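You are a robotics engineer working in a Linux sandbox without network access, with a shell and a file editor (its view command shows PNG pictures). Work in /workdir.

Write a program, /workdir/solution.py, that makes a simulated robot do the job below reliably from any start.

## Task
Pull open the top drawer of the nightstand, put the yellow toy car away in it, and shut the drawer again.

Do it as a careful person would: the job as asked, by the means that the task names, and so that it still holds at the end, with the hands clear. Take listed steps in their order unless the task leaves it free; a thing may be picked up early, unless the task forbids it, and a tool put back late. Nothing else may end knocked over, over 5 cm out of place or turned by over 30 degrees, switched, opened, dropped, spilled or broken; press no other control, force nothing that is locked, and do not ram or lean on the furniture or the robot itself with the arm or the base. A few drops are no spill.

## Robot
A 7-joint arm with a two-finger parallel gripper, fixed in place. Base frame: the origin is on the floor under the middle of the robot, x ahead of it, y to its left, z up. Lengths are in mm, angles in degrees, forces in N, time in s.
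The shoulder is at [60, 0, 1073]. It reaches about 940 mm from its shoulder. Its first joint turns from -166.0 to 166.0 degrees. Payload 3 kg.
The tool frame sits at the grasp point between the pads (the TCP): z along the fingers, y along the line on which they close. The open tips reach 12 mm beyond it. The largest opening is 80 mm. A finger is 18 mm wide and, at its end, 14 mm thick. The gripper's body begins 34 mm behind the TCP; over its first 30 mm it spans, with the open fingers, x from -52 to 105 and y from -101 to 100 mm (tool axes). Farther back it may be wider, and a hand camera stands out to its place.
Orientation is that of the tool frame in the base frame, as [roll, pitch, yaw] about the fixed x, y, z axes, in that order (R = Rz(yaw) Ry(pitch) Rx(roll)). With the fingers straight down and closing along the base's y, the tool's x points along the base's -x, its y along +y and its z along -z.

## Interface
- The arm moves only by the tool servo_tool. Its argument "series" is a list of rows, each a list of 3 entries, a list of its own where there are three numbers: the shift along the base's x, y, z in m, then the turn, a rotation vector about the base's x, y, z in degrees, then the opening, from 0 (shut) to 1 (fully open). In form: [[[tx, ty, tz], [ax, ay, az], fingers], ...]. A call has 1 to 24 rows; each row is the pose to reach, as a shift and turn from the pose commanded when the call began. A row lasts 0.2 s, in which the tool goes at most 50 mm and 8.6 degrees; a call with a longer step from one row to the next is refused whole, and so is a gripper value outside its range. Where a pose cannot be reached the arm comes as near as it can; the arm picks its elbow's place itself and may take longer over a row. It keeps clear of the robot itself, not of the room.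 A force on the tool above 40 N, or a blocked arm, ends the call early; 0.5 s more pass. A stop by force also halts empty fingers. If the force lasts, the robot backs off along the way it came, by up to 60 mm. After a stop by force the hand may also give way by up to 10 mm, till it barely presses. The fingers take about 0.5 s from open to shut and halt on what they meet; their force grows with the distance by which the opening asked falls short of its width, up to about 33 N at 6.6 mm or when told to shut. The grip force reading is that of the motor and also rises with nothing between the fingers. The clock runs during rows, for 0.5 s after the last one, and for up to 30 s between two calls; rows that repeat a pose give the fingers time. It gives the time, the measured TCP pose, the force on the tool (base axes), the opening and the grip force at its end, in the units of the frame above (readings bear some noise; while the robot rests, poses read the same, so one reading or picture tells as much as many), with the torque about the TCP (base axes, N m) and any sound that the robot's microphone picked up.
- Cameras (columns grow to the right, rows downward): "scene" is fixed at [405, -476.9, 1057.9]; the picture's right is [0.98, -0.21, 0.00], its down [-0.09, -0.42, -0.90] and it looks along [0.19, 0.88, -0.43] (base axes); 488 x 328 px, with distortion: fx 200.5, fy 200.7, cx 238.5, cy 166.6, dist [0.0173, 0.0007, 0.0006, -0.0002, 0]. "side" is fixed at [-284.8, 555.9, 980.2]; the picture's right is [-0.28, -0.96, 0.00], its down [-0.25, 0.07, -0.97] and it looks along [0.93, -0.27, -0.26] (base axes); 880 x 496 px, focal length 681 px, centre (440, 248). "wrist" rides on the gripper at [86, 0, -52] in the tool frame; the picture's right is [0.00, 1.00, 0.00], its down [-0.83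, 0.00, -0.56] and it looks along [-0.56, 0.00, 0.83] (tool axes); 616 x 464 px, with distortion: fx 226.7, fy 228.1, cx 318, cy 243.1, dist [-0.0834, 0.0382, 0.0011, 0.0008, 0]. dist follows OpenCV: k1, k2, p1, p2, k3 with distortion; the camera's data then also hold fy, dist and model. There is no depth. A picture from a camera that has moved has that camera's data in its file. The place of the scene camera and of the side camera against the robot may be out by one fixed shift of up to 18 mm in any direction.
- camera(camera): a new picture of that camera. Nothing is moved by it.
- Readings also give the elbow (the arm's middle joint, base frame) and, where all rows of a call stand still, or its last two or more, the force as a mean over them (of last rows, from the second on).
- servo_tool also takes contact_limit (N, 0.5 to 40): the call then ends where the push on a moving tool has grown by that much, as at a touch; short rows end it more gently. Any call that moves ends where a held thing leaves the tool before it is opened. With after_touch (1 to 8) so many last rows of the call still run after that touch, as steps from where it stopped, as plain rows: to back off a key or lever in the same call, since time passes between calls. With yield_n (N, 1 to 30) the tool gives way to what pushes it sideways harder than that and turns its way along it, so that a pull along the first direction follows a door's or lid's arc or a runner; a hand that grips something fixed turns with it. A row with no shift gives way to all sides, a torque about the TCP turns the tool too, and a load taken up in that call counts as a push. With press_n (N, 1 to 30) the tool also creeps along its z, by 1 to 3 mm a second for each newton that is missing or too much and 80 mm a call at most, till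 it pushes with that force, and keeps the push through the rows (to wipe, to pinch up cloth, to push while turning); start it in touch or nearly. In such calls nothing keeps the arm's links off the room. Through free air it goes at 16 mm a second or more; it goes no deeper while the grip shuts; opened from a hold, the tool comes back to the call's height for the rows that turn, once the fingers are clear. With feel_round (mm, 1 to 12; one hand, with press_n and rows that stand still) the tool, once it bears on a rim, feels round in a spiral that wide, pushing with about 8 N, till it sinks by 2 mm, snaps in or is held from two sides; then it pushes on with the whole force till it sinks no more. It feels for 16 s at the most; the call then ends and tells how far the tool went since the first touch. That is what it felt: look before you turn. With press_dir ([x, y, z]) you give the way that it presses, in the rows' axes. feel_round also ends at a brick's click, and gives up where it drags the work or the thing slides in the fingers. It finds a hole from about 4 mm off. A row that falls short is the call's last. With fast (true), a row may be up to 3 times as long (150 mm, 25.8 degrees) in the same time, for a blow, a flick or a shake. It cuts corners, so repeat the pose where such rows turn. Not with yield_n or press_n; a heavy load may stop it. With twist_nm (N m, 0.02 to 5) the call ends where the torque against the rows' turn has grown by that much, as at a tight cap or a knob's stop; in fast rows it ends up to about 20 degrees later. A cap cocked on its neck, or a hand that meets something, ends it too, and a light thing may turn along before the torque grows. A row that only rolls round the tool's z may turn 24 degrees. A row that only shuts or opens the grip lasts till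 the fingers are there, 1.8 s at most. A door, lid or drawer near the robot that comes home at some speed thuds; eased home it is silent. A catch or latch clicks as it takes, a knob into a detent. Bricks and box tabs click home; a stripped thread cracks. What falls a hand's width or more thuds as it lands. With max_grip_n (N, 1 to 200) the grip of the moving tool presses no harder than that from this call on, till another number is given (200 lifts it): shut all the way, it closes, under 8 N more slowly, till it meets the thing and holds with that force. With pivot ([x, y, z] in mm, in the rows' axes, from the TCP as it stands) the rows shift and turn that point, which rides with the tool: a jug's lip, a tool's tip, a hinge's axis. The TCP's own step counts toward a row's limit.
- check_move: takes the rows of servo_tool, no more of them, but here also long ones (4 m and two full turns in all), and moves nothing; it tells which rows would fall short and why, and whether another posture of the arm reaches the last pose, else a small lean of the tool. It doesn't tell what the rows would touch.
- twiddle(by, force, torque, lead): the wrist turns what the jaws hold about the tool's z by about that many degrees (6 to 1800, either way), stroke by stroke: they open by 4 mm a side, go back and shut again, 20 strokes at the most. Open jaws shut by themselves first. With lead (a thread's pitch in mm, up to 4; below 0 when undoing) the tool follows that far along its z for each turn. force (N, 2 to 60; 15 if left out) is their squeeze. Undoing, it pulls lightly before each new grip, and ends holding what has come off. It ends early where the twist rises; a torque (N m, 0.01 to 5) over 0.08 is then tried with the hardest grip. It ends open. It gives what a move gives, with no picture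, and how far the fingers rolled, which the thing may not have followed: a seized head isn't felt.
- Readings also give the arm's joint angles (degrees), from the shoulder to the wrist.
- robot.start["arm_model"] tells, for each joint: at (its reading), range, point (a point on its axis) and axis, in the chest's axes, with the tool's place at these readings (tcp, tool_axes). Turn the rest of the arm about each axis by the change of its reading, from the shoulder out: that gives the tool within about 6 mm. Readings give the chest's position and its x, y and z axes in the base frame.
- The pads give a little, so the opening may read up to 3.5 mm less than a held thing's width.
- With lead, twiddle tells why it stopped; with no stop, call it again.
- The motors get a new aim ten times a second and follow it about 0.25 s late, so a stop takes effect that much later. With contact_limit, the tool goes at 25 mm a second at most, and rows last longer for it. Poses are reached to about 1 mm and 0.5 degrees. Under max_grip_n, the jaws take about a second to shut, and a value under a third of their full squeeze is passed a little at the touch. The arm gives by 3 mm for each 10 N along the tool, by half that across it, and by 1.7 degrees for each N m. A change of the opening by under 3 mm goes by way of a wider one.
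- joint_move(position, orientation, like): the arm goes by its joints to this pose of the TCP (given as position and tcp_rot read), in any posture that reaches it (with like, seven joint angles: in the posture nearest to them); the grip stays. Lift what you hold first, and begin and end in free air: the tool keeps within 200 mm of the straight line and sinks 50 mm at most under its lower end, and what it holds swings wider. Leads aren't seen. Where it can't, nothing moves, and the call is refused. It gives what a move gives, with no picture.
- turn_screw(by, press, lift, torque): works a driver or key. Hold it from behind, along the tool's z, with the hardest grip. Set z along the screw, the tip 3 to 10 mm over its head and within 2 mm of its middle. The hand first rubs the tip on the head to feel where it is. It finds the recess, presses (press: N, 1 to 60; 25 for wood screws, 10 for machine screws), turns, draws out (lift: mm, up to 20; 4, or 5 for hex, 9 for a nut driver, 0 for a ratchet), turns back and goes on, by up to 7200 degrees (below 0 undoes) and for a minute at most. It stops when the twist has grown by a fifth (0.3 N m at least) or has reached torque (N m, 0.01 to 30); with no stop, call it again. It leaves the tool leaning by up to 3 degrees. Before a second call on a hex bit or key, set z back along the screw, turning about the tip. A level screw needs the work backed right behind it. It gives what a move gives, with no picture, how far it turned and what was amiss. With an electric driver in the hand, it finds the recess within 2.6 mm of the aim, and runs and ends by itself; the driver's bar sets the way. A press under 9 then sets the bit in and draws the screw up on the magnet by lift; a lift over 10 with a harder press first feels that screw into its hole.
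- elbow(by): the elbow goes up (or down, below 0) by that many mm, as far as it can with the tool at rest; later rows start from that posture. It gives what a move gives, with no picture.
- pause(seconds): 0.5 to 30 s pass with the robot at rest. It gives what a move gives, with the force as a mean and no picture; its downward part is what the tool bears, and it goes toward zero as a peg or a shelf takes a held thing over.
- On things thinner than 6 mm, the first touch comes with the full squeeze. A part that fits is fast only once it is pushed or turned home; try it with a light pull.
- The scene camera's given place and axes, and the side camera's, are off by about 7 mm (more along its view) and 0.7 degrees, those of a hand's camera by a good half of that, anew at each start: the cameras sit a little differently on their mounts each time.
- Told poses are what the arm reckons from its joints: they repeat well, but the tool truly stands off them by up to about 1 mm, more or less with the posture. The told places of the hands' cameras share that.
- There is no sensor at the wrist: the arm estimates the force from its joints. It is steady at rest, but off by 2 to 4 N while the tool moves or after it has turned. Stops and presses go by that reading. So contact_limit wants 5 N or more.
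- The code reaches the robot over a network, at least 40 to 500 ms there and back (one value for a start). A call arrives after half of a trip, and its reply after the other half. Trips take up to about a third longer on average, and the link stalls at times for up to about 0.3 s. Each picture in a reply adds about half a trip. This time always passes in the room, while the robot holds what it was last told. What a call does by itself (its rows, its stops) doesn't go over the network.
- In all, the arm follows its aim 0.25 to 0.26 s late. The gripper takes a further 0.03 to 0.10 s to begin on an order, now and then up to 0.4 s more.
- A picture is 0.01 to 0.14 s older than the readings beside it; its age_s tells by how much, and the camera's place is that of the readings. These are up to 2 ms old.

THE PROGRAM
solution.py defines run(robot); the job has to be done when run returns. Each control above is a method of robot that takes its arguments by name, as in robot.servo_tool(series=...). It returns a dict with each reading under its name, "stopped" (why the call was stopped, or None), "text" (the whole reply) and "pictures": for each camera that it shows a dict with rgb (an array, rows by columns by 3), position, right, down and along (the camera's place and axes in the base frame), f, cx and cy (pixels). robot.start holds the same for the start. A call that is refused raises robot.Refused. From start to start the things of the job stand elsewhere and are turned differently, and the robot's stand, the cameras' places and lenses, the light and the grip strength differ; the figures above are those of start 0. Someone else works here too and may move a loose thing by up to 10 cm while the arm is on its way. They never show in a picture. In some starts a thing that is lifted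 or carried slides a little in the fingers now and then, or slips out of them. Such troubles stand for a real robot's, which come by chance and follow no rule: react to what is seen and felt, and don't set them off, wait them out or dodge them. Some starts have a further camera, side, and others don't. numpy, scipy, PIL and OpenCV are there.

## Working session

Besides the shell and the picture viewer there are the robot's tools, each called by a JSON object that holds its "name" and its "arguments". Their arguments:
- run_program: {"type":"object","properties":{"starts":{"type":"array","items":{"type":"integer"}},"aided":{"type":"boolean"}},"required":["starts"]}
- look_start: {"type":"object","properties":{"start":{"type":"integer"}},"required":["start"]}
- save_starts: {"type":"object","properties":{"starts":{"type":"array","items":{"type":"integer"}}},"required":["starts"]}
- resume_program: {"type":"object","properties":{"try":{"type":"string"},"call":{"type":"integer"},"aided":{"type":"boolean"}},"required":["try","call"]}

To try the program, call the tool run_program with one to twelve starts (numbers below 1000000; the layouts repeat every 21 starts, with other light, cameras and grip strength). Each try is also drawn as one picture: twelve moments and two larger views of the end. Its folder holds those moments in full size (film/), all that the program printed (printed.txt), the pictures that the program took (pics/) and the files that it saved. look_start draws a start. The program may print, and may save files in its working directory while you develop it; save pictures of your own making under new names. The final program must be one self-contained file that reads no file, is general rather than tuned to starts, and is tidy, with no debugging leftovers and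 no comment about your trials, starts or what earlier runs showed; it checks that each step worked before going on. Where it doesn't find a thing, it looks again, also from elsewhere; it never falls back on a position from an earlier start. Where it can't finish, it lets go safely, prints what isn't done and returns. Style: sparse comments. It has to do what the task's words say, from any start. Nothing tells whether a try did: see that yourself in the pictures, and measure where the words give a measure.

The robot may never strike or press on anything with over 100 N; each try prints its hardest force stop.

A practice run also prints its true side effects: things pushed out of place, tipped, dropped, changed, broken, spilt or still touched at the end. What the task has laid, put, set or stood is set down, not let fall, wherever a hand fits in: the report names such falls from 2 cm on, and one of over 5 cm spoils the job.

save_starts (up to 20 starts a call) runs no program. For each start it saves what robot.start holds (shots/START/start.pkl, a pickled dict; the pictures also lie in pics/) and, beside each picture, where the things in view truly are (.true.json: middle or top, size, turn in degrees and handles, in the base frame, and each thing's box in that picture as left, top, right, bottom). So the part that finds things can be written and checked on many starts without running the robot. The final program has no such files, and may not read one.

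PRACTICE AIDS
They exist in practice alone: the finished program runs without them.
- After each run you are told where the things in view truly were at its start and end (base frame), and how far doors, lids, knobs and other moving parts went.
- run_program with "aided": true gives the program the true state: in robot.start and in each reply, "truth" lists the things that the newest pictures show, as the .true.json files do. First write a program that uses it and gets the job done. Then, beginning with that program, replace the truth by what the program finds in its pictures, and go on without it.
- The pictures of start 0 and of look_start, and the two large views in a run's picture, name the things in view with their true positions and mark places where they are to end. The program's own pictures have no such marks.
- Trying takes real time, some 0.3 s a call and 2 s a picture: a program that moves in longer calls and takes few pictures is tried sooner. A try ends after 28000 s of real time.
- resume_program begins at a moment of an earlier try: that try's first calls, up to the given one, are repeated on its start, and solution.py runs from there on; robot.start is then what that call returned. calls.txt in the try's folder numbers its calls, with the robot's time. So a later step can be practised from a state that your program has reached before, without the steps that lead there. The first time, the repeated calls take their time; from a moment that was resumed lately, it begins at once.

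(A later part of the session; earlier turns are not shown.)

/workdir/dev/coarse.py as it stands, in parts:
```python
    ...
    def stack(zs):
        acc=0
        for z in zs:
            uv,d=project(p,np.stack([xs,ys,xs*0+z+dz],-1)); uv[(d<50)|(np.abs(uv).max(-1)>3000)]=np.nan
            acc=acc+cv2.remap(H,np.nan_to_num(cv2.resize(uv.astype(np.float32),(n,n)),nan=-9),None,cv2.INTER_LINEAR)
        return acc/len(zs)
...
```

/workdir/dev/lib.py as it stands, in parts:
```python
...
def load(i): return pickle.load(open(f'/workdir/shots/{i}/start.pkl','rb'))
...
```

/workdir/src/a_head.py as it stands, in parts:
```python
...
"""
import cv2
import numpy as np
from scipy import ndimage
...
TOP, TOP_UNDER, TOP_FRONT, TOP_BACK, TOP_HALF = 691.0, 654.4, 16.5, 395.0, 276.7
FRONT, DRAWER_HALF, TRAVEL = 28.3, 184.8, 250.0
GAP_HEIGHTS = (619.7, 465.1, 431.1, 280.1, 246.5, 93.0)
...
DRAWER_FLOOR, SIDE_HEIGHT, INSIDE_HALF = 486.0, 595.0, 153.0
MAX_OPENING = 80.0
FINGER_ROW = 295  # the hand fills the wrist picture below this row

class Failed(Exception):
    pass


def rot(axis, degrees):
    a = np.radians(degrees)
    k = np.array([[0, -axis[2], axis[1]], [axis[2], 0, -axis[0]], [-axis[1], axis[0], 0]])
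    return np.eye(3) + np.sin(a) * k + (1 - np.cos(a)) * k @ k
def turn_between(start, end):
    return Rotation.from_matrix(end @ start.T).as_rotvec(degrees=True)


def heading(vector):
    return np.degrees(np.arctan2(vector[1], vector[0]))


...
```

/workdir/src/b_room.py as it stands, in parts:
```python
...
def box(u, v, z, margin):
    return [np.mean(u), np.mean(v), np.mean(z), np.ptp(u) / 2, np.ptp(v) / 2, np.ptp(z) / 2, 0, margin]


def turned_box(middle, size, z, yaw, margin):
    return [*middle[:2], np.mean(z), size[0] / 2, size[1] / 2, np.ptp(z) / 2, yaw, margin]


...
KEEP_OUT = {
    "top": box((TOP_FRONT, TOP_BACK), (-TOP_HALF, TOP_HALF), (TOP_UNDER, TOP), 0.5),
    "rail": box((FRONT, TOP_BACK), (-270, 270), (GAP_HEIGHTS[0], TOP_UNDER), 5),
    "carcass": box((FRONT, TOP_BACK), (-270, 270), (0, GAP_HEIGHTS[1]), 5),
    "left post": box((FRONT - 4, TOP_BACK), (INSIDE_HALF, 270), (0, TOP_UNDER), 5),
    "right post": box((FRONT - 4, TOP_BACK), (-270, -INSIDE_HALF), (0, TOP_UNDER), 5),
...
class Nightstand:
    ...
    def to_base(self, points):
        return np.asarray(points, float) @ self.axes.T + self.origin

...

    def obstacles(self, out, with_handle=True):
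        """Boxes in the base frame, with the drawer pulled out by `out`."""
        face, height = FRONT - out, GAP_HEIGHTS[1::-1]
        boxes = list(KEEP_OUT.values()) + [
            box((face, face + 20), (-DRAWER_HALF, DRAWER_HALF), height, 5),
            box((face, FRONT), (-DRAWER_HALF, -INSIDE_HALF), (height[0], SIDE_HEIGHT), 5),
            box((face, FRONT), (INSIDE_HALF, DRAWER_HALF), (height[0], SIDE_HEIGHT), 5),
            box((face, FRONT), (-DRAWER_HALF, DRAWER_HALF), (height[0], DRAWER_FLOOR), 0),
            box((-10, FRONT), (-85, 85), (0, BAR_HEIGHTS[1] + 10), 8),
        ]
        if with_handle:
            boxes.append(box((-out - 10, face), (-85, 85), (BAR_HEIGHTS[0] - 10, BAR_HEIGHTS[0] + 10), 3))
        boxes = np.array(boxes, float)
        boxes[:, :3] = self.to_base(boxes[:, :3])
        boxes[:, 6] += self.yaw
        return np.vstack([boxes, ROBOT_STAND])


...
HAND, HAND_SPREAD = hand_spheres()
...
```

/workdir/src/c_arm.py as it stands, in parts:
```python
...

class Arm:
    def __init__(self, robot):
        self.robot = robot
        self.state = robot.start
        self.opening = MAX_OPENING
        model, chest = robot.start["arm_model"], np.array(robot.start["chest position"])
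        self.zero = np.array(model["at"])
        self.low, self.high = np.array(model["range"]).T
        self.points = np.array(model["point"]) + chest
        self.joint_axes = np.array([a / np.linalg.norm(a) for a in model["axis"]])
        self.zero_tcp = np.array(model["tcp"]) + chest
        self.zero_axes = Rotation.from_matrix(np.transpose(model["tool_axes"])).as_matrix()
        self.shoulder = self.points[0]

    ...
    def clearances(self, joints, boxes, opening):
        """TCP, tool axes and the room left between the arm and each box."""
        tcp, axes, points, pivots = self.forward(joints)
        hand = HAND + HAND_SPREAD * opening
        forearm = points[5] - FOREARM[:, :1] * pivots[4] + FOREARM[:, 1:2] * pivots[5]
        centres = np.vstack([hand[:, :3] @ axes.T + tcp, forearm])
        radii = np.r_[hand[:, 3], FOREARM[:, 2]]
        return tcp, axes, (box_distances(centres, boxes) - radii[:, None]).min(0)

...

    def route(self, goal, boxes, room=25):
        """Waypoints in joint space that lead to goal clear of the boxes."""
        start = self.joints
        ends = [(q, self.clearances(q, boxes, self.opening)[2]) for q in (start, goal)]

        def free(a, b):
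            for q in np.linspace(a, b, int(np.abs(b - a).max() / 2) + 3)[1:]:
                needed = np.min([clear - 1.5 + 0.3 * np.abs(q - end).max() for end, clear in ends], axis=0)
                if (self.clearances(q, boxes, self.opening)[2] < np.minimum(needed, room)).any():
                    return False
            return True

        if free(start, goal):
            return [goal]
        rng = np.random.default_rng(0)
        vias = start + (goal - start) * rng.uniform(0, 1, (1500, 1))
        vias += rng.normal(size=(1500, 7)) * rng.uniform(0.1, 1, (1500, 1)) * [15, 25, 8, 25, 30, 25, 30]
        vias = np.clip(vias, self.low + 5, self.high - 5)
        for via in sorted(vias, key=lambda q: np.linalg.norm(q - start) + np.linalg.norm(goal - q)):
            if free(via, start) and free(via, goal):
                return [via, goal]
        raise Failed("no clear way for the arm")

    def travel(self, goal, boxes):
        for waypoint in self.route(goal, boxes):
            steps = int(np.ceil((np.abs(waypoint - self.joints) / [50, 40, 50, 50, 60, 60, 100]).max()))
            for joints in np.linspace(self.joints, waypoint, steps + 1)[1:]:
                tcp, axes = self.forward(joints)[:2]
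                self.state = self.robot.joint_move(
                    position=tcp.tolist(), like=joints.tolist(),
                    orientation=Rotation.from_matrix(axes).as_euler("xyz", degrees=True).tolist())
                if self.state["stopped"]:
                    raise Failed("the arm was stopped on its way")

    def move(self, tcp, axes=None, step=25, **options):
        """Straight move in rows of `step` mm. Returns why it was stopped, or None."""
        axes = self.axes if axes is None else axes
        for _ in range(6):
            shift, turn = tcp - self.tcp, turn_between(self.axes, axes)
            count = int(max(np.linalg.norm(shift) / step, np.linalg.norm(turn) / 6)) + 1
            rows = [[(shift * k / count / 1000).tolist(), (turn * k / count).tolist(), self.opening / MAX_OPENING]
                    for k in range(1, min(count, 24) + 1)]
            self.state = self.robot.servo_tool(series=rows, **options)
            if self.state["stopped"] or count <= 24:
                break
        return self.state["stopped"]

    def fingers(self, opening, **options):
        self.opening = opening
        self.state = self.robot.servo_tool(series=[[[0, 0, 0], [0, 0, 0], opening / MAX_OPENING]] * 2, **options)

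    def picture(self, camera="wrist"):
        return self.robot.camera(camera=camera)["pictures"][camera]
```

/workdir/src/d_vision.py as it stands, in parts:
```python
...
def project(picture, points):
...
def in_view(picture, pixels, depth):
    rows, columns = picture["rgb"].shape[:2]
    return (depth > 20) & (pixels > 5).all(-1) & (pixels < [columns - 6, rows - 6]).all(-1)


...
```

{"name": "run_program", "arguments": {"starts": [21,22,24,28,30,38,35,39], "aided": true}}

```text
start 21: the program ran to its end; ended at 10 s after 5 calls; force stops 0; side effects: none; picture: runs/007_start21/film.png
truly, at the start (base frame, mm): top nightstand drawer middle [668.0, 628.0, 523.0], slid to -0.0 (shut 0.0, open 250.0); toy car middle [814.0, 414.0, 703.0], turned -114.0 degrees; front wheel middle [671.0, 526.0, 742.0], turned to 0.0 degrees (shut 0.0, open 360.0); toy car middle [691.0, 520.0, 747.0], turned 163.0 degrees; rear wheel middle [711.0, 513.0, 742.0], turned to 0.0 degrees (shut 0.0, open 360.0); front wheel middle [679.0, 576.0, 821.0], turned to -0.0 degrees (shut 0.0, open 360.0); front wheel middle [805.0, 395.0, 697.0], turned to 0.0 degrees (shut 0.0, open 360.0); toy car middle [677.0, 597.0, 826.0], turned -83.0 degrees; rear wheel middle [822.0, 433.0, 697.0], turned to 0.0 degrees (shut 0.0, open 360.0); rear wheel middle [674.0, 618.0, 821.0], turned to -0.0 degrees (shut 0.0, open 360.0)
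truly, at the end (base frame, mm): top nightstand drawer middle [668.0, 628.0, 523.0], slid to -0.0 (shut 0.0, open 250.0); toy car middle [814.0, 414.0, 703.0], turned -114.0 degrees; rear wheel middle [711.0, 513.0, 742.0], turned to 0.0 degrees (shut 0.0, open 360.0); front wheel middle [805.0, 395.0, 697.0], turned to 0.0 degrees (shut 0.0, open 360.0); toy car middle [691.0, 520.0, 747.0], turned 163.0 degrees; rear wheel middle [822.0, 433.0, 697.0], turned to 0.0 degrees (shut 0.0, open 360.0); front wheel middle [671.0, 526.0, 742.0], turned to 0.0 degrees (shut 0.0, open 360.0); front wheel middle [679.0, 576.0, 821.0], turned to -0.0 degrees (shut 0.0, open 360.0); toy car middle [677.0, 597.0, 826.0], turned -83.0 degrees; big book middle [715.0, 628.0, 713.0], turned -20.0 degrees; wooden lid middle [705.0, 659.0, 806.0], turned -20.0 degrees; wooden box middle [705.0, 659.0, 768.0], turned -20.0 degrees; wooden clock middle [946.0, 633.0, 791.0], turned -45.0 degrees; baseball cap middle [560.0, 764.0, 799.0], turned -110.0 degrees
truly, parts that move: top nightstand drawer slides from 0 (shut) to 250 (open) mm: -0 at the start, -0 to -0 on the way, -0 at the end; front wheel turns from 0 (shut) to 360 (open) degrees: 0 at the start, 0 to 0 on the way, 0 at the end; rear wheel turns from 0 (shut) to 360 (open) degrees: 0 at the start, 0 to 0 on the way, 0 at the end; front wheel turns from 0 (shut) to 360 (open) degrees: -0 at the start, -0 to -0 on the way, -0 at the end; front wheel turns from 0 (shut) to 360 (open) degrees: 0 at the start, 0 to 0 on the way, 0 at the end; rear wheel turns from 0 (shut) to 360 (open) degrees: 0 at the start, 0 to 0 on the way, 0 at the end; rear wheel turns from 0 (shut) to 360 (open) degrees: -0 at the start, -0 to -0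 on the way, -0 at the end

start 22: the program ran to its end; ended at 11 s after 5 calls; force stops 0; side effects: none; picture: runs/007_start22/film.png
truly, at the start (base frame, mm): top nightstand drawer middle [867.0, 71.0, 523.0], slid to -0.0 (shut 0.0, open 250.0); toy car middle [866.0, -180.0, 703.0], turned 146.0 degrees
truly, at the end (base frame, mm): top nightstand drawer middle [867.0, 71.0, 523.0], slid to -0.0 (shut 0.0, open 250.0); toy car middle [866.0, -180.0, 703.0], turned 146.0 degrees; rear wheel middle [816.0, -40.0, 742.0], turned to 0.0 degrees (shut 0.0, open 360.0); toy car middle [806.0, -22.0, 747.0], turned 118.0 degrees; front wheel middle [849.0, -168.0, 697.0], turned to 0.0 degrees (shut 0.0, open 360.0); front wheel middle [796.0, -3.0, 742.0], turned to 0.0 degrees (shut 0.0, open 360.0); front wheel middle [838.0, 27.0, 821.0], turned to -0.0 degrees (shut 0.0, open 360.0); rear wheel middle [883.0, -192.0, 697.0], turned to 0.0 degrees (shut 0.0, open 360.0); toy car middle [851.0, 43.0, 826.0], turned -128.0 degrees; rear wheel middle [864.0, 60.0, 821.0], turned to -0.0 degrees (shut 0.0, open 360.0); big book middle [899.0, 38.0, 713.0], turned -65.0 degrees; wooden lid middle [914.0, 67.0, 806.0], turned -65.0 degrees; wooden box middle [914.0, 67.0, 768.0], turned -65.0 degrees; wooden clock middle [1066.0, -122.0, 791.0], turned -90.0 degrees; baseball cap middle [886.0, 244.0, 799.0], turned -155.0 degrees
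truly, parts that move: top nightstand drawer slides from 0 (shut) to 250 (open) mm: -0 at the start, -0 to -0 on the way, -0 at the end; front wheel turns from 0 (shut) to 360 (open) degrees: -0 at the start, -0 to -0 on the way, -0 at the end; rear wheel turns from 0 (shut) to 360 (open) degrees: -0 at the start, -0 to -0 on the way, -0 at the end; front wheel turns from 0 (shut) to 360 (open) degrees: 0 at the start, 0 to 0 on the way, 0 at the end; rear wheel turns from 0 (shut) to 360 (open) degrees: -0 at the start, -0 to -0 on the way, -0 at the end; rear wheel turns from 0 (shut) to 360 (open) degrees: 0 at the start, 0 to 0 on the way, 0 at the end; front wheel turns from 0 (shut) to 360 (open) degrees: 0 at the start, 0 to 0 on the way, 0 at the end; rear wheel turns from 0 (shut) to 360 (open) degrees: 0 at the start, 0 to 0 on the way, 0 at the end

start 24: the program ran to its end; ended at 11 s after 5 calls; force stops 0; side effects: none; picture: runs/007_start24/film.png
truly, at the start (base frame, mm): top nightstand drawer middle [669.0, 698.0, 523.0], slid to -0.0 (shut 0.0, open 250.0); toy car middle [795.0, 456.0, 703.0], turned -149.0 degrees
truly, at the end (base frame, mm): top nightstand drawer middle [669.0, 698.0, 523.0], slid to -0.0 (shut 0.0, open 250.0); toy car middle [795.0, 456.0, 703.0], turned -149.0 degrees; front wheel middle [778.0, 445.0, 697.0], turned to 0.0 degrees (shut 0.0, open 360.0); rear wheel middle [711.0, 584.0, 742.0], turned to 0.0 degrees (shut 0.0, open 360.0); rear wheel middle [813.0, 467.0, 697.0], turned to 0.0 degrees (shut 0.0, open 360.0); toy car middle [691.0, 590.0, 747.0], turned 163.0 degrees; front wheel middle [671.0, 596.0, 742.0], turned to 0.0 degrees (shut 0.0, open 360.0); front wheel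 middle [680.0, 647.0, 821.0], turned to -0.0 degrees (shut 0.0, open 360.0); toy car middle [677.0, 668.0, 826.0], turned -83.0 degrees; rear wheel middle [674.0, 688.0, 821.0], turned to -0.0 degrees (shut 0.0, open 360.0); big book middle [715.0, 699.0, 713.0], turned -20.0 degrees; wooden lid middle [705.0, 730.0, 806.0], turned -20.0 degrees; wooden box middle [705.0, 730.0, 768.0], turned -20.0 degrees; wooden clock middle [946.0, 703.0, 791.0], turned -45.0 degrees; baseball cap middle [560.0, 835.0, 799.0], turned -110.0 degrees
truly, parts that move: top nightstand drawer slides from 0 (shut) to 250 (open) mm: -0 at the start, -0 to -0 on the way, -0 at the end; front wheel turns from 0 (shut) to 360 (open) degrees: -0 at the start, -0 to -0 on the way, -0 at the end; front wheel turns from 0 (shut) to 360 (open) degrees: 0 at the start, 0 to 0 on the way, 0 at the end; rear wheel turns from 0 (shut) to 360 (open) degrees: -0 at the start, -0 to -0 on the way, -0 at the end; rear wheel turns from 0 (shut) to 360 (open) degrees: 0 at the start, 0 to 0 on the way, 0 at the end; front wheel turns from 0 (shut) to 360 (open) degrees: 0 at the start, 0 to 0 on the way, 0 at the end; rear wheel turns from 0 (shut) to 360 (open) degrees: 0 at the start, 0 to 0 on the way, 0 at the end

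start 28: the program ran to its end; ended at 11 s after 4 calls; force stops 0; side effects: none; picture: runs/007_start28/film.png
truly, at the start (base frame, mm): top nightstand drawer middle [867.0, -29.0, 523.0], slid to -0.0 (shut 0.0, open 250.0); toy car middle [863.0, -272.0, 703.0], turned -107.0 degrees; front wheel middle [796.0, -103.0, 742.0], turned to 0.0 degrees (shut 0.0, open 360.0); toy car middle [806.0, -122.0, 747.0], turned 118.0 degrees; rear wheel middle [816.0, -140.0, 742.0], turned to 0.0 degrees (shut 0.0, open 360.0); front wheel middle [838.0, -73.0, 821.0], turned to -0.0 degrees (shut 0.0, open 360.0); toy car middle [851.0, -57.0, 826.0], turned -128.0 degrees; rear wheel middle [864.0, -40.0, 821.0], turned to -0.0 degrees (shut 0.0, open 360.0)
truly, at the end (base frame, mm): top nightstand drawer middle [867.0, -29.0, 523.0], slid to -0.0 (shut 0.0, open 250.0); toy car middle [863.0, -272.0, 703.0], turned -107.0 degrees; rear wheel middle [816.0, -140.0, 742.0], turned to 0.0 degrees (shut 0.0, open 360.0); toy car middle [806.0, -122.0, 747.0], turned 118.0 degrees; front wheel middle [796.0, -103.0, 742.0], turned to 0.0 degrees (shut 0.0, open 360.0); rear wheel middle [869.0, -252.0, 697.0], turned to 0.0 degrees (shut 0.0, open 360.0); front wheel middle [838.0, -73.0, 821.0], turned to -0.0 degrees (shut 0.0, open 360.0); front wheel middle [857.0, -292.0, 697.0], turned to 0.0 degrees (shut 0.0, open 360.0); toy car middle [851.0, -57.0, 826.0], turned -128.0 degrees; rear wheel middle [864.0, -40.0, 821.0], turned to -0.0 degrees (shut 0.0, open 360.0); big book middle [899.0, -62.0, 713.0], turned -65.0 degrees; wooden lid middle [914.0, -33.0, 806.0], turned -65.0 degrees; wooden box middle [914.0, -33.0, 768.0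], turned -65.0 degrees; wooden clock middle [1066.0, -222.0, 791.0], turned -90.0 degrees; baseball cap middle [886.0, 144.0, 799.0], turned -155.0 degrees
truly, parts that move: top nightstand drawer slides from 0 (shut) to 250 (open) mm: -0 at the start, -0 to -0 on the way, -0 at the end; front wheel turns from 0 (shut) to 360 (open) degrees: 0 at the start, 0 to 0 on the way, 0 at the end; rear wheel turns from 0 (shut) to 360 (open) degrees: 0 at the start, 0 to 0 on the way, 0 at the end; front wheel turns from 0 (shut) to 360 (open) degrees: -0 at the start, -0 to -0 on the way, -0 at the end; rear wheel turns from 0 (shut) to 360 (open) degrees: -0 at the start, -0 to -0 on the way, -0 at the end; rear wheel turns from 0 (shut) to 360 (open) degrees: -0 at the start, -0 to -0 on the way, -0 at the end; rear wheel turns from 0 (shut) to 360 (open) degrees: 0 at the start, 0 to 0 on the way, 0 at the end; front wheel turns from 0 (shut) to 360 (open) degrees: 0 at the start, 0 to 0 on the way, 0 at the end

start 30: the program ran to its end; ended at 14 s after 5 calls; force stops 0; side effects: none; picture: runs/007_start30/film.png
truly, at the start (base frame, mm): top nightstand drawer middle [775.0, 239.0, 523.0], slid to -0.0 (shut 0.0, open 250.0); toy car middle [933.0, 72.0, 703.0], turned 57.0 degrees; baseball cap middle [666.0, 375.0, 799.0], turned -110.0 degrees
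truly, at the end (base frame, mm): top nightstand drawer middle [775.0, 239.0, 523.0], slid to -0.0 (shut 0.0, open 250.0); toy car middle [933.0, 72.0, 703.0], turned 57.0 degrees; toy car middle [797.0, 131.0, 747.0], turned 163.0 degrees; rear wheel middle [817.0, 125.0, 742.0], turned to 0.0 degrees (shut 0.0, open 360.0); front wheel middle [777.0, 137.0, 742.0], turned to 0.0 degrees (shut 0.0, open 360.0); front wheel middle [786.0, 187.0, 821.0], turned to -0.0 degrees (shut 0.0, open 360.0); toy car middle [783.0, 208.0, 826.0], turned -83.0 degrees; rear wheel middle [922.0, 55.0, 697.0], turned to 0.0 degrees (shut 0.0, open 360.0); rear wheel middle [780.0, 229.0, 821.0], turned to -0.0 degrees (shut 0.0, open 360.0); front wheel middle [945.0, 90.0, 697.0], turned to 0.0 degrees (shut 0.0, open 360.0); big book middle [821.0, 239.0, 713.0], turned -20.0 degrees; wooden lid middle [811.0, 270.0, 806.0], turned -20.0 degrees; wooden box middle [811.0, 270.0, 768.0], turned -20.0 degrees; baseball cap middle [666.0, 375.0, 799.0], turned -110.0 degrees; wooden clock middle [1052.0, 244.0, 791.0], turned -45.0 degrees
truly, parts that move: top nightstand drawer slides from 0 (shut) to 250 (open) mm: -0 at the start, -0 to -0 on the way, -0 at the end; front wheel turns from 0 (shut) to 360 (open) degrees: -0 at the start, -0 to -0 on the way, -0 at the end; rear wheel turns from 0 (shut) to 360 (open) degrees: -0 at the start, -0 to -0 on the way, -0 at the end; front wheel turns from 0 (shut) to 360 (open) degrees: 0 at the start, 0 to 0 on the way, 0 at the end; rear wheel turns from 0 (shut) to 360 (open) degrees: 0 at the start, 0 to 0 on the way, 0 at the end; rear wheel turns from 0 (shut) to 360 (open) degrees: 0 at the start, 0 to 0 on the way, 0 at the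 end; front wheel turns from 0 (shut) to 360 (open) degrees: 0 at the start, 0 to 0 on the way, 0 at the end

start 38: the program ran to its end; ended at 12 s after 5 calls; force stops 0; side effects: none; picture: runs/007_start38/film.png
truly, at the start (base frame, mm): top nightstand drawer middle [867.0, 71.0, 523.0], slid to -0.0 (shut 0.0, open 250.0); toy car middle [917.0, -174.0, 703.0], turned -119.0 degrees
truly, at the end (base frame, mm): top nightstand drawer middle [867.0, 71.0, 523.0], slid to -0.0 (shut 0.0, open 250.0); toy car middle [917.0, -174.0, 703.0], turned -119.0 degrees; rear wheel middle [816.0, -40.0, 742.0], turned to 0.0 degrees (shut 0.0, open 360.0); toy car middle [806.0, -22.0, 747.0], turned 118.0 degrees; front wheel middle [796.0, -3.0, 742.0], turned to 0.0 degrees (shut 0.0, open 360.0); front wheel middle [907.0, -193.0, 697.0], turned to 0.0 degrees (shut 0.0, open 360.0); toy car middle [851.0, 43.0, 826.0], turned -128.0 degrees; rear wheel middle [927.0, -156.0, 697.0], turned to 0.0 degrees (shut 0.0, open 360.0); big book middle [899.0, 38.0, 713.0], turned -65.0 degrees; wooden lid middle [914.0, 67.0, 806.0], turned -65.0 degrees; wooden box middle [914.0, 67.0, 768.0], turned -65.0 degrees; wooden clock middle [1066.0, -122.0, 791.0], turned -90.0 degrees; baseball cap middle [886.0, 244.0, 799.0], turned -155.0 degrees
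truly, parts that move: top nightstand drawer slides from 0 (shut) to 250 (open) mm: -0 at the start, -0 to -0 on the way, -0 at the end; front wheel turns from 0 (shut) to 360 (open) degrees: -0 at the start, -0 to -0 on the way, -0 at the end; rear wheel turns from 0 (shut) to 360 (open) degrees: -0 at the start, -0 to -0 on the way, -0 at the end; front wheel turns from 0 (shut) to 360 (open) degrees: 0 at the start, 0 to 0 on the way, 0 at the end; rear wheel turns from 0 (shut) to 360 (open) degrees: -0 at the start, -0 to -0 on the way, -0 at the end; rear wheel turns from 0 (shut) to 360 (open) degrees: 0 at the start, 0 to 0 on the way, 0 at the end; front wheel turns from 0 (shut) to 360 (open) degrees: 0 at the start, 0 to 0 on the way, 0 at the end; rear wheel turns from 0 (shut) to 360 (open) degrees: 0 at the start, 0 to 0 on the way, 0 at the end

start 35: the program ran to its end; ended at 12 s after 5 calls; force stops 0; side effects: none; picture: runs/007_start35/film.png
truly, at the start (base frame, mm): top nightstand drawer middle [628.0, -669.0, 523.0], slid to -0.0 (shut 0.0, open 250.0); toy car middle [423.0, -789.0, 703.0], turned 143.0 degrees; front wheel middle [525.0, -671.0, 742.0], turned to 0.0 degrees (shut 0.0, open 360.0)
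truly, at the end (base frame, mm): top nightstand drawer middle [628.0, -669.0, 523.0], slid to -0.0 (shut 0.0, open 250.0); toy car middle [423.0, -789.0, 703.0], turned 143.0 degrees; front wheel middle [406.0, -776.0, 697.0], turned to 0.0 degrees (shut 0.0, open 360.0); rear wheel middle [513.0, -711.0, 742.0], turned to 0.0 degrees (shut 0.0, open 360.0); toy car middle [519.0, -691.0, 747.0], turned 73.0 degrees; rear wheel middle [440.0, -802.0, 697.0], turned to 0.0 degrees (shut 0.0, open 360.0); front wheel middle [525.0, -671.0, 742.0], turned to 0.0 degrees (shut 0.0, open 360.0); front wheel middle [576.0, -680.0, 821.0], turned to -0.0 degrees (shut 0.0, open 360.0); toy car middle [597.0, -677.0, 826.0], turned -173.0 degrees; big book middle [628.0, -715.0, 713.0], turned -110.0 degrees; wooden lid middle [659.0, -705.0, 806.0], turned -110.0 degrees; wooden box middle [659.0, -705.0, 768.0], turned -110.0 degrees; wooden clock middle [632.0, -946.0, 791.0], turned -135.0 degrees; baseball cap middle [764.0, -560.0, 799.0], turned 160.0 degrees
truly, parts that move: top nightstand drawer slides from 0 (shut) to 250 (open) mm: -0 at the start, -0 to -0 on the way, -0 at the end; front wheel turns from 0 (shut) to 360 (open) degrees: 0 at the start, 0 to 0 on the way, 0 at the end; front wheel turns from 0 (shut) to 360 (open) degrees: -0 at the start, -0 to -0 on the way, -0 at the end; front wheel turns from 0 (shut) to 360 (open) degrees: 0 at the start, 0 to 0 on the way, 0 at the end; rear wheel turns from 0 (shut) to 360 (open) degrees: -0 at the start, -0 to -0 on the way, -0 at the end; rear wheel turns from 0 (shut) to 360 (open) degrees: 0 at the start, 0 to 0 on the way, 0 at the end; front wheel turns from 0 (shut) to 360 (open) degrees: 0 at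 the start, 0 to 0 on the way, 0 at the end; rear wheel turns from 0 (shut) to 360 (open) degrees: 0 at the start, 0 to 0 on the way, 0 at the end

start 39: the program ran to its end; ended at 10 s after 5 calls; force stops 0; side effects: none; picture: runs/007_start39/film.png
truly, at the start (base frame, mm): top nightstand drawer middle [867.0, 71.0, 523.0], slid to -0.0 (shut 0.0, open 250.0); toy car middle [890.0, -160.0, 703.0], turned 4.0 degrees; front wheel middle [796.0, -3.0, 742.0], turned to 0.0 degrees (shut 0.0, open 360.0); toy car middle [806.0, -22.0, 747.0], turned 118.0 degrees; front wheel middle [838.0, 27.0, 821.0], turned to -0.0 degrees (shut 0.0, open 360.0); rear wheel middle [816.0, -40.0, 742.0], turned to 0.0 degrees (shut 0.0, open 360.0); toy car middle [851.0, 43.0, 826.0], turned -128.0 degrees; rear wheel middle [864.0, 60.0, 821.0], turned to -0.0 degrees (shut 0.0, open 360.0)
truly, at the end (base frame, mm): top nightstand drawer middle [867.0, 71.0, 523.0], slid to -0.0 (shut 0.0, open 250.0); toy car middle [890.0, -160.0, 703.0], turned 4.0 degrees; rear wheel middle [816.0, -40.0, 742.0], turned to 0.0 degrees (shut 0.0, open 360.0); toy car middle [806.0, -22.0, 747.0], turned 118.0 degrees; front wheel middle [796.0, -3.0, 742.0], turned to 0.0 degrees (shut 0.0, open 360.0); rear wheel middle [869.0, -162.0, 697.0], turned to 0.0 degrees (shut 0.0, open 360.0); front wheel middle [838.0, 27.0, 821.0], turned to -0.0 degrees (shut 0.0, open 360.0); front wheel middle [911.0, -159.0, 697.0], turned to 0.0 degrees (shut 0.0, open 360.0); toy car middle [851.0, 43.0, 826.0], turned -128.0 degrees; rear wheel middle [864.0, 60.0, 821.0], turned to -0.0 degrees (shut 0.0, open 360.0); big book middle [899.0, 38.0, 713.0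], turned -65.0 degrees; wooden lid middle [914.0, 67.0, 806.0], turned -65.0 degrees; wooden box middle [914.0, 67.0, 768.0], turned -65.0 degrees; wooden clock middle [1066.0, -122.0, 791.0], turned -90.0 degrees; baseball cap middle [886.0, 244.0, 799.0], turned -155.0 degrees
truly, parts that move: top nightstand drawer slides from 0 (shut) to 250 (open) mm: -0 at the start, -0 to -0 on the way, -0 at the end; front wheel turns from 0 (shut) to 360 (open) degrees: 0 at the start, 0 to 0 on the way, 0 at the end; front wheel turns from 0 (shut) to 360 (open) degrees: -0 at the start, -0 to -0 on the way, -0 at the end; rear wheel turns from 0 (shut) to 360 (open) degrees: 0 at the start, 0 to 0 on the way, 0 at the end; rear wheel turns from 0 (shut) to 360 (open) degrees: -0 at the start, -0 to -0 on the way, -0 at the end; rear wheel turns from 0 (shut) to 360 (open) degrees: -0 at the start, -0 to -0 on the way, -0 at the end; rear wheel turns from 0 (shut) to 360 (open) degrees: 0 at the start, 0 to 0 on the way, 0 at the end; front wheel turns from 0 (shut) to 360 (open) degrees: 0 at the start, 0 to 0 on the way, 0 at the end
```

```bash
cd /workdir; grep -h "model error" runs/007*/log.txt; cat > dev/y2.py <<'E'
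import pickle,glob,numpy as np,cv2
fs=sorted(glob.glob('runs/007*/shot01.pkl'))+['runs/004_start20/shot10.pkl','runs/004_start20/shot12.pkl','runs/006_start12/shot01.pkl','runs/006_start12/shot05.pkl']
ims=[]
for f in fs:
    p,t=pickle.load(open(f,'rb')); im=cv2.GaussianBlur(p['rgb'].astype(np.float32),(0,0),1)
    r,g,b=im.transpose(2,0,1); y=(g-b)/(g+b+10)
    m=(y>.5)&(g>.6*r)
    print(f,m.sum(),np.median(im[m],0) if m.any() else '',np.percentile(y[m],[25,50,75]).round(2) if m.any() else '', 'hand',np.median(im[440:,200:400].reshape(-1,3),0))
    a=p['rgb'][:,:,::-1]; c=cv2.applyColorMap((np.clip(y*(g>.6*r),0,1)*255).astype(np.uint8),cv2.COLORMAP_JET)
    ims.append(cv2.resize(np.hstack([a,c]),None,fx=.42,fy=.42,interpolation=cv2.INTER_AREA))
cv2.imwrite('dev/c.png',np.vstack([np.hstack(ims[k:k+3]) for k in range(0,12,3)]))
p,t=pickle.load(open('runs/004_start20/shot10.pkl','rb')); print(np.median(p['rgb'][175:225,260:380].reshape(-1,3),0),np.median(p['rgb'][130:225,195:215].reshape(-1,3),0))
E
python3 dev/y2.py
```

```text
model error [ 0.3 -0.4  0.4] [-0.  -0.1 -0. ]
model error [-0.3 -0.5 -0.6] [-0.   0.1 -0. ]
model error [-0.2  0.3  0.4] [ 0.  -0.1  0. ]
model error [ 0.2  0.5 -0. ] [ 0.1 -0.  -0. ]
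model error [-0.   0.2 -0.1] [ 0.  0. -0.]
model error [-0.2  0.4 -0.5] [0.  0.  0.1]
model error [ 0.7 -0.5  0.4] [-0.  -0.1  0. ]
model error [ 0.4 -0.3  0.7] [-0.  -0.1 -0. ]
runs/007_start21/shot01.pkl 551 [145.33278  107.467125  27.33529 ] [0.51 0.53 0.55] hand [99.7224   82.763596 70.50127 ]
runs/007_start22/shot01.pkl 677 [191.43556 154.02748  43.04935] [0.52 0.53 0.54] hand [126.62979  113.51688  101.537544]
runs/007_start24/shot01.pkl 923 [147.71117  119.270905  30.964071] [0.53 0.54 0.55] hand [96.09268  87.263214 75.99468 ]
runs/007_start28/shot01.pkl 327 [128.16673  100.44889   27.951471] [0.52 0.52 0.53] hand [109.339554 101.27099   96.07752 ]
runs/007_start30/shot01.pkl 1427 [143.324    105.63522   26.678831] [0.52 0.54 0.57] hand [126.22363  112.422516 102.97356 ]
runs/007_start35/shot01.pkl 318 [146.3941  117.33328  34.28106] [0.5  0.51 0.52] hand [94.93178 85.39033 74.95279]
runs/007_start38/shot01.pkl 1039 [176.98099  146.92418   38.475605] [0.53 0.55 0.56] hand [90.86125 88.26418 78.56918]
runs/007_start39/shot01.pkl 1057 [148.64296  103.37048   24.491186] [0.53 0.56 0.6 ] hand [118.71846  95.14824  74.1389 ]
runs/004_start20/shot10.pkl 0   hand [101.88551  87.61958  73.28644]
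runs/004_start20/shot12.pkl 786 [155.163    118.78638   31.934958] [0.53 0.54 0.55] hand [73.15686  67.453354 58.909286]
runs/006_start12/shot01.pkl 199 [139.6991  108.69472  31.88104] [0.51 0.51 0.51] hand [101.81506   90.900154  83.05513 ]
runs/006_start12/shot05.pkl 520 [89.10953  70.33507  17.562077] [0.51 0.52 0.55] hand [124.34787 114.61004 110.60808]
[118.  94.  63.] [102.  79.  49.]
```

View /workdir/dev/c.png

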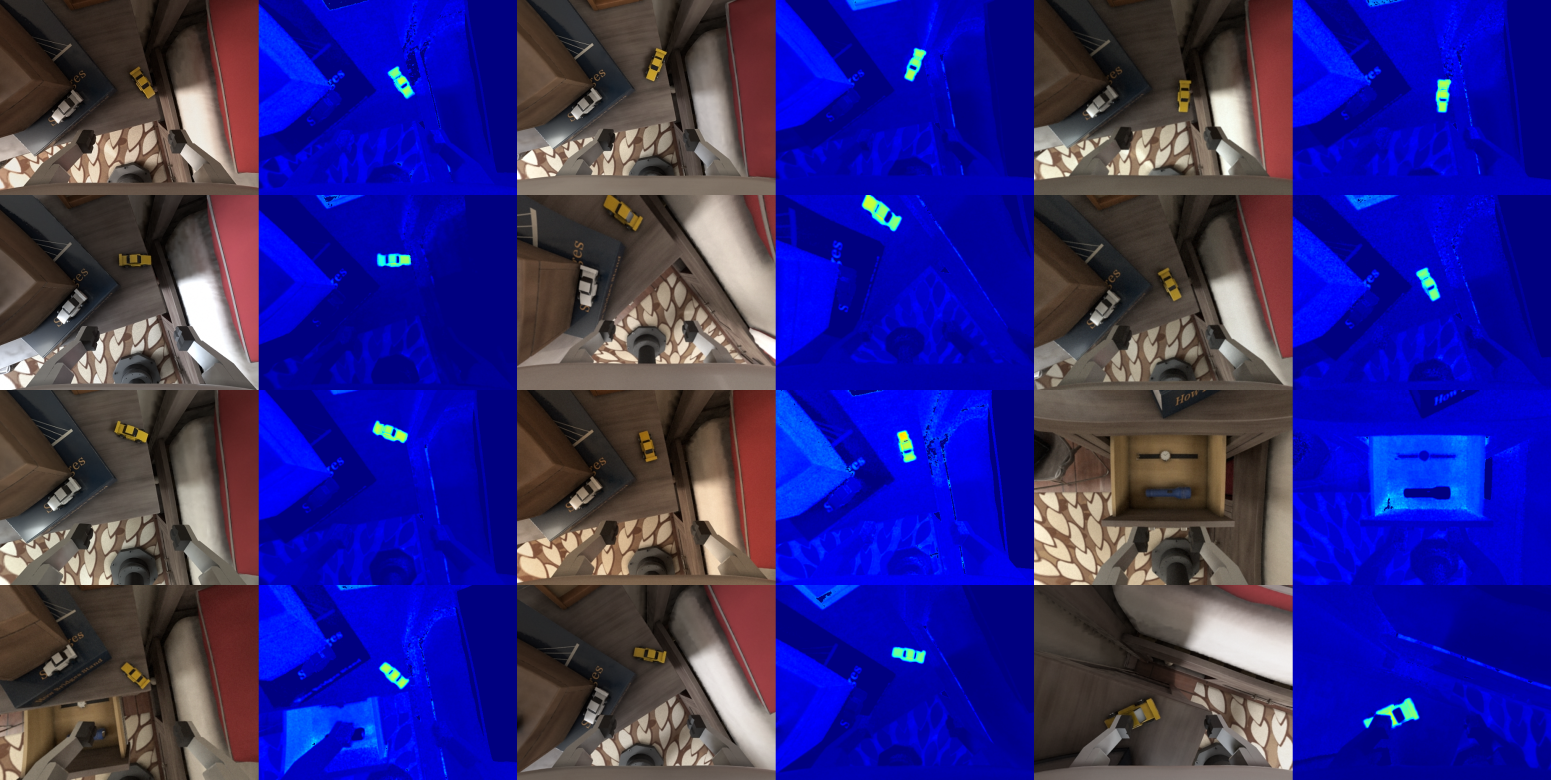

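```bash
cd /workdir; python3 - <<'E'
import re
p='src/a_head.py'; s=open(p).read()
s=s.replace('''import cv2
''','''from collections import namedtuple

import cv2
''',1)
s=s.replace('FRONT, DRAWER_HALF, TRAVEL = 28.3, 184.8, 250.0','FRONT, FRONT_THICKNESS, DRAWER_HALF = 28.3, 20.0, 184.8')
s=s.replace('MAX_OPENING = 80.0','CAR_LENGTH, CAR_WIDTH, CAR_HEIGHT = 72.0, 28.0, 20.0\nMAX_OPENING = 80.0')
s=s.replace('''class Failed(Exception):
    pass
''','''class Failed(Exception):
    pass


class Stopped(Failed):
    pass
''')
open(p,'w').write(s)
p='src/b_room.py'; s=open(p).read()
s=s.replace('''    def obstacles(self, out, with_handle=True):''','''    def obstacles(self, out, contents=(), with_handle=True):''')
s=s.replace('''        boxes = list(KEEP_OUT.values()) + [
            box((face, face + 20),''','''        boxes = [
            *KEEP_OUT.values(), *contents,
            box((face, face + FRONT_THICKNESS),''')
s=s.replace('''            box((face, FRONT), (-DRAWER_HALF, DRAWER_HALF), (height[0], DRAWER_FLOOR), 0),
''','')
open(p,'w').write(s)
p='src/c_arm.py'; s=open(p).read()
s=s.replace('''        self.opening = MAX_OPENING
''','''        self.opening = MAX_OPENING
        self.load = NO_LOAD
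''',1)
s=s.replace('''class Arm:''','''NO_LOAD = np.zeros((0, 4))


class Arm:''')
s=s.replace("hand = HAND + HAND_SPREAD * opening","hand = np.vstack([HAND + HAND_SPREAD * opening, self.load])")
s=s.replace('''    def travel(self, goal, boxes):
        for waypoint in self.route(goal, boxes):''','''    def travel(self, goal, boxes, room=25):
        for waypoint in self.route(goal, boxes, room):''')
s=s.replace("def route(self, goal, boxes, room=25):","def route(self, goal, boxes, room):")
s=s.replace('raise Failed("the arm was stopped on its way")','raise Stopped("the arm was stopped on its way")')
i=s.index('    def move('); j=s.index('    def fingers')
s=s[:i]+'''    def shift(self, shift, turn=np.zeros(3), step=20, **options):
        """Straight move in rows of `step` mm. Returns why it was stopped, or None."""
        count = int(max(np.linalg.norm(shift) / step, np.linalg.norm(turn) / 6)) + 1
        for done in range(0, count, 24):
            rows = [[(shift * k / count / 1000).tolist(), (turn * k / count).tolist(), self.opening / MAX_OPENING]
                    for k in range(1, min(count - done, 24) + 1)]
            self.state = self.robot.servo_tool(series=rows, **options)
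            if self.state["stopped"]:
                break
        return self.state["stopped"]

    def move(self, tcp, axes, **options):
        return self.shift(tcp - self.tcp, turn_between(self.axes, axes), **options)

'''+s[j:]
open(p,'w').write(s)
E
cat > src/e_car.py <<'E'
# ---------------------------------------------------------------- finding the car and room for it

Car = namedtuple("Car", "middle along")


def yellowness(picture, stand, u, v, z):
    """A map of the level z with one cell a mm; its rows run along u and its columns along v."""
    us, vs = np.meshgrid(np.arange(*u), np.arange(*v), indexing="ij")
    pixels, depth = project(picture, stand.to_base(np.stack([us, vs, np.full(us.shape, z)], -1)))
    rgb = cv2.GaussianBlur(picture["rgb"].astype(np.float32), (0, 0), 0.8)
    red, green, blue = cv2.split(cv2.remap(rgb, pixels.astype(np.float32), None, cv2.INTER_LINEAR))
    return (green - blue) / (green + blue + 10) * (green > 0.55 * red) * in_view(picture, pixels, depth)


def blobs(mask, corner, bridge):
    """Middle, direction, size and area of each patch in a map, the largest first."""
    disc = cv2.getStructuringElement(cv2.MORPH_ELLIPSE, (bridge, bridge))
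    mask = cv2.morphologyEx(ndimage.binary_opening(mask).astype(np.uint8), cv2.MORPH_CLOSE, disc)
    labels, count = ndimage.label(mask)
    found = []
    for label in range(1, count + 1):
        cells = np.argwhere(labels == label) + corner
        if len(cells) > 80:
            axes = np.linalg.eigh(np.cov(cells.T))[1][:, ::-1]
            low, high = np.percentile(cells @ axes, [0.5, 99.5], axis=0)
            found.append((axes @ (low + high) / 2, axes[:, 0], high - low, len(cells)))
    return sorted(found, key=lambda blob: -blob[3])


def locate_car(picture, stand, u, v, surface):
    z = surface + CAR_HEIGHT / 2
    yellow = yellowness(picture, stand, u, v, z)
    peak, ground = cv2.GaussianBlur(yellow, (0, 0), 2.5).max(), max(np.median(yellow), 0.12)
    if peak < max(0.35, ground + 0.15):
        return None
    for middle, along, size, area in blobs(yellow > (peak + ground) / 2, (u[0], v[0]), 15):
        if 0.85 * CAR_LENGTH < size[0] < 1.3 * CAR_LENGTH and size[1] < 1.6 * CAR_WIDTH and area > 500:
            return Car(stand.to_base([*middle, z]), stand.axes @ [*along, 0])
    return None


def drawer_contents(picture, stand, u, v):
    """Boxes around all that differs from the drawer's pale wooden floor."""
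    yellow = cv2.GaussianBlur(yellowness(picture, stand, u, v, DRAWER_FLOOR + 12), (0, 0), 1.5)
    return [turned_box(middle, size, (DRAWER_FLOOR, DRAWER_FLOOR + min(size[1], 45)), heading(along), 0)
            for middle, along, size, _ in blobs(yellow < np.median(yellow) - 0.11, (u[0], v[0]), 7)]


def car_spheres(car):
    radius = CAR_HEIGHT / 2
    across = np.cross(Z, car.along) * (CAR_WIDTH / 2 - radius)
    along = car.along * (CAR_LENGTH / 2 - radius + 2)
    return np.array([[*(car.middle + a * along + b * across), radius] for a in np.linspace(-1, 1, 5) for b in (-1, 1)])


E
cat > dev/t1.py <<'E'
import glob,pickle
exec(''.join(open(f).read() for f in sorted(glob.glob('src/[a-e]_*.py'))))
np.set_printoptions(precision=1,suppress=True,linewidth=200)
for f in sorted(glob.glob('runs/007*/shot01.pkl'))+['runs/004_start20/shot%d.pkl'%i for i in (10,12,14)]+['runs/006_start12/shot0%d.pkl'%i for i in (1,2,9)]:
    p,t=pickle.load(open(f,'rb')); d=t['drawer']; h=np.array(d['handles'][0])-np.array(d['axis'])*d['now']; st=Nightstand(h[0],h[1],heading(-np.array(d['axis'])))
    c=locate_car(p,st,(TOP_FRONT-30,TOP_BACK),(-TOP_HALF-30,TOP_HALF+30),TOP)
    print(f,None if c is None else (c.middle-t['car']['centre'],round((heading(c.along)-t['car']['yaw']+90)%180-90,1)))
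    if 'shot10' in f: print(np.array(drawer_contents(p,st,(FRONT+30-238,FRONT+30),(-INSIDE_HALF,INSIDE_HALF))),locate_car(p,st,(FRONT+30-238,FRONT+70),(-INSIDE_HALF,INSIDE_HALF),DRAWER_FLOOR))
E
python3 dev/t1.py; tail -c 200 src/d_vision.py | cat -A | tail -4
```

```text
runs/007_start21/shot01.pkl (array([ 2.3,  5.6, -2. ]), np.float64(-1.4))
runs/007_start22/shot01.pkl (array([ 1.5, -1.4, -2. ]), np.float64(-1.8))
runs/007_start24/shot01.pkl (array([ 7.8,  5. , -2. ]), np.float64(-1.4))
runs/007_start28/shot01.pkl (array([ 1.5, -4.3, -2. ]), np.float64(-0.6))
runs/007_start30/shot01.pkl (array([-3.4,  0.3, -2. ]), np.float64(2.3))
runs/007_start35/shot01.pkl (array([ 2.4, -5.9, -2. ]), np.float64(1.7))
runs/007_start38/shot01.pkl (array([ 5. ,  1.2, -2. ]), np.float64(-2.8))
runs/007_start39/shot01.pkl (array([-0.5, -4.8, -2. ]), np.float64(0.4))
    fitting = (np.abs(misses(values)) < 1) & (weights > 0) & seen$
    return Nightstand(*values[:3]), values[3:], fitting.sum() / max(seen.sum(), 1)$
$
$Traceback (most recent call last):
  File "/workdir/dev/t1.py", line 5, in <module>
    p,t=pickle.load(open(f,'rb')); d=t['drawer']; h=np.array(d['handles'][0])-np.array(d['axis'])*d['now']; st=Nightstand(h[0],h[1],heading(-np.array(d['axis'])))
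                                                             ~^^^^^^^^^^^
KeyError: 'handles'
```

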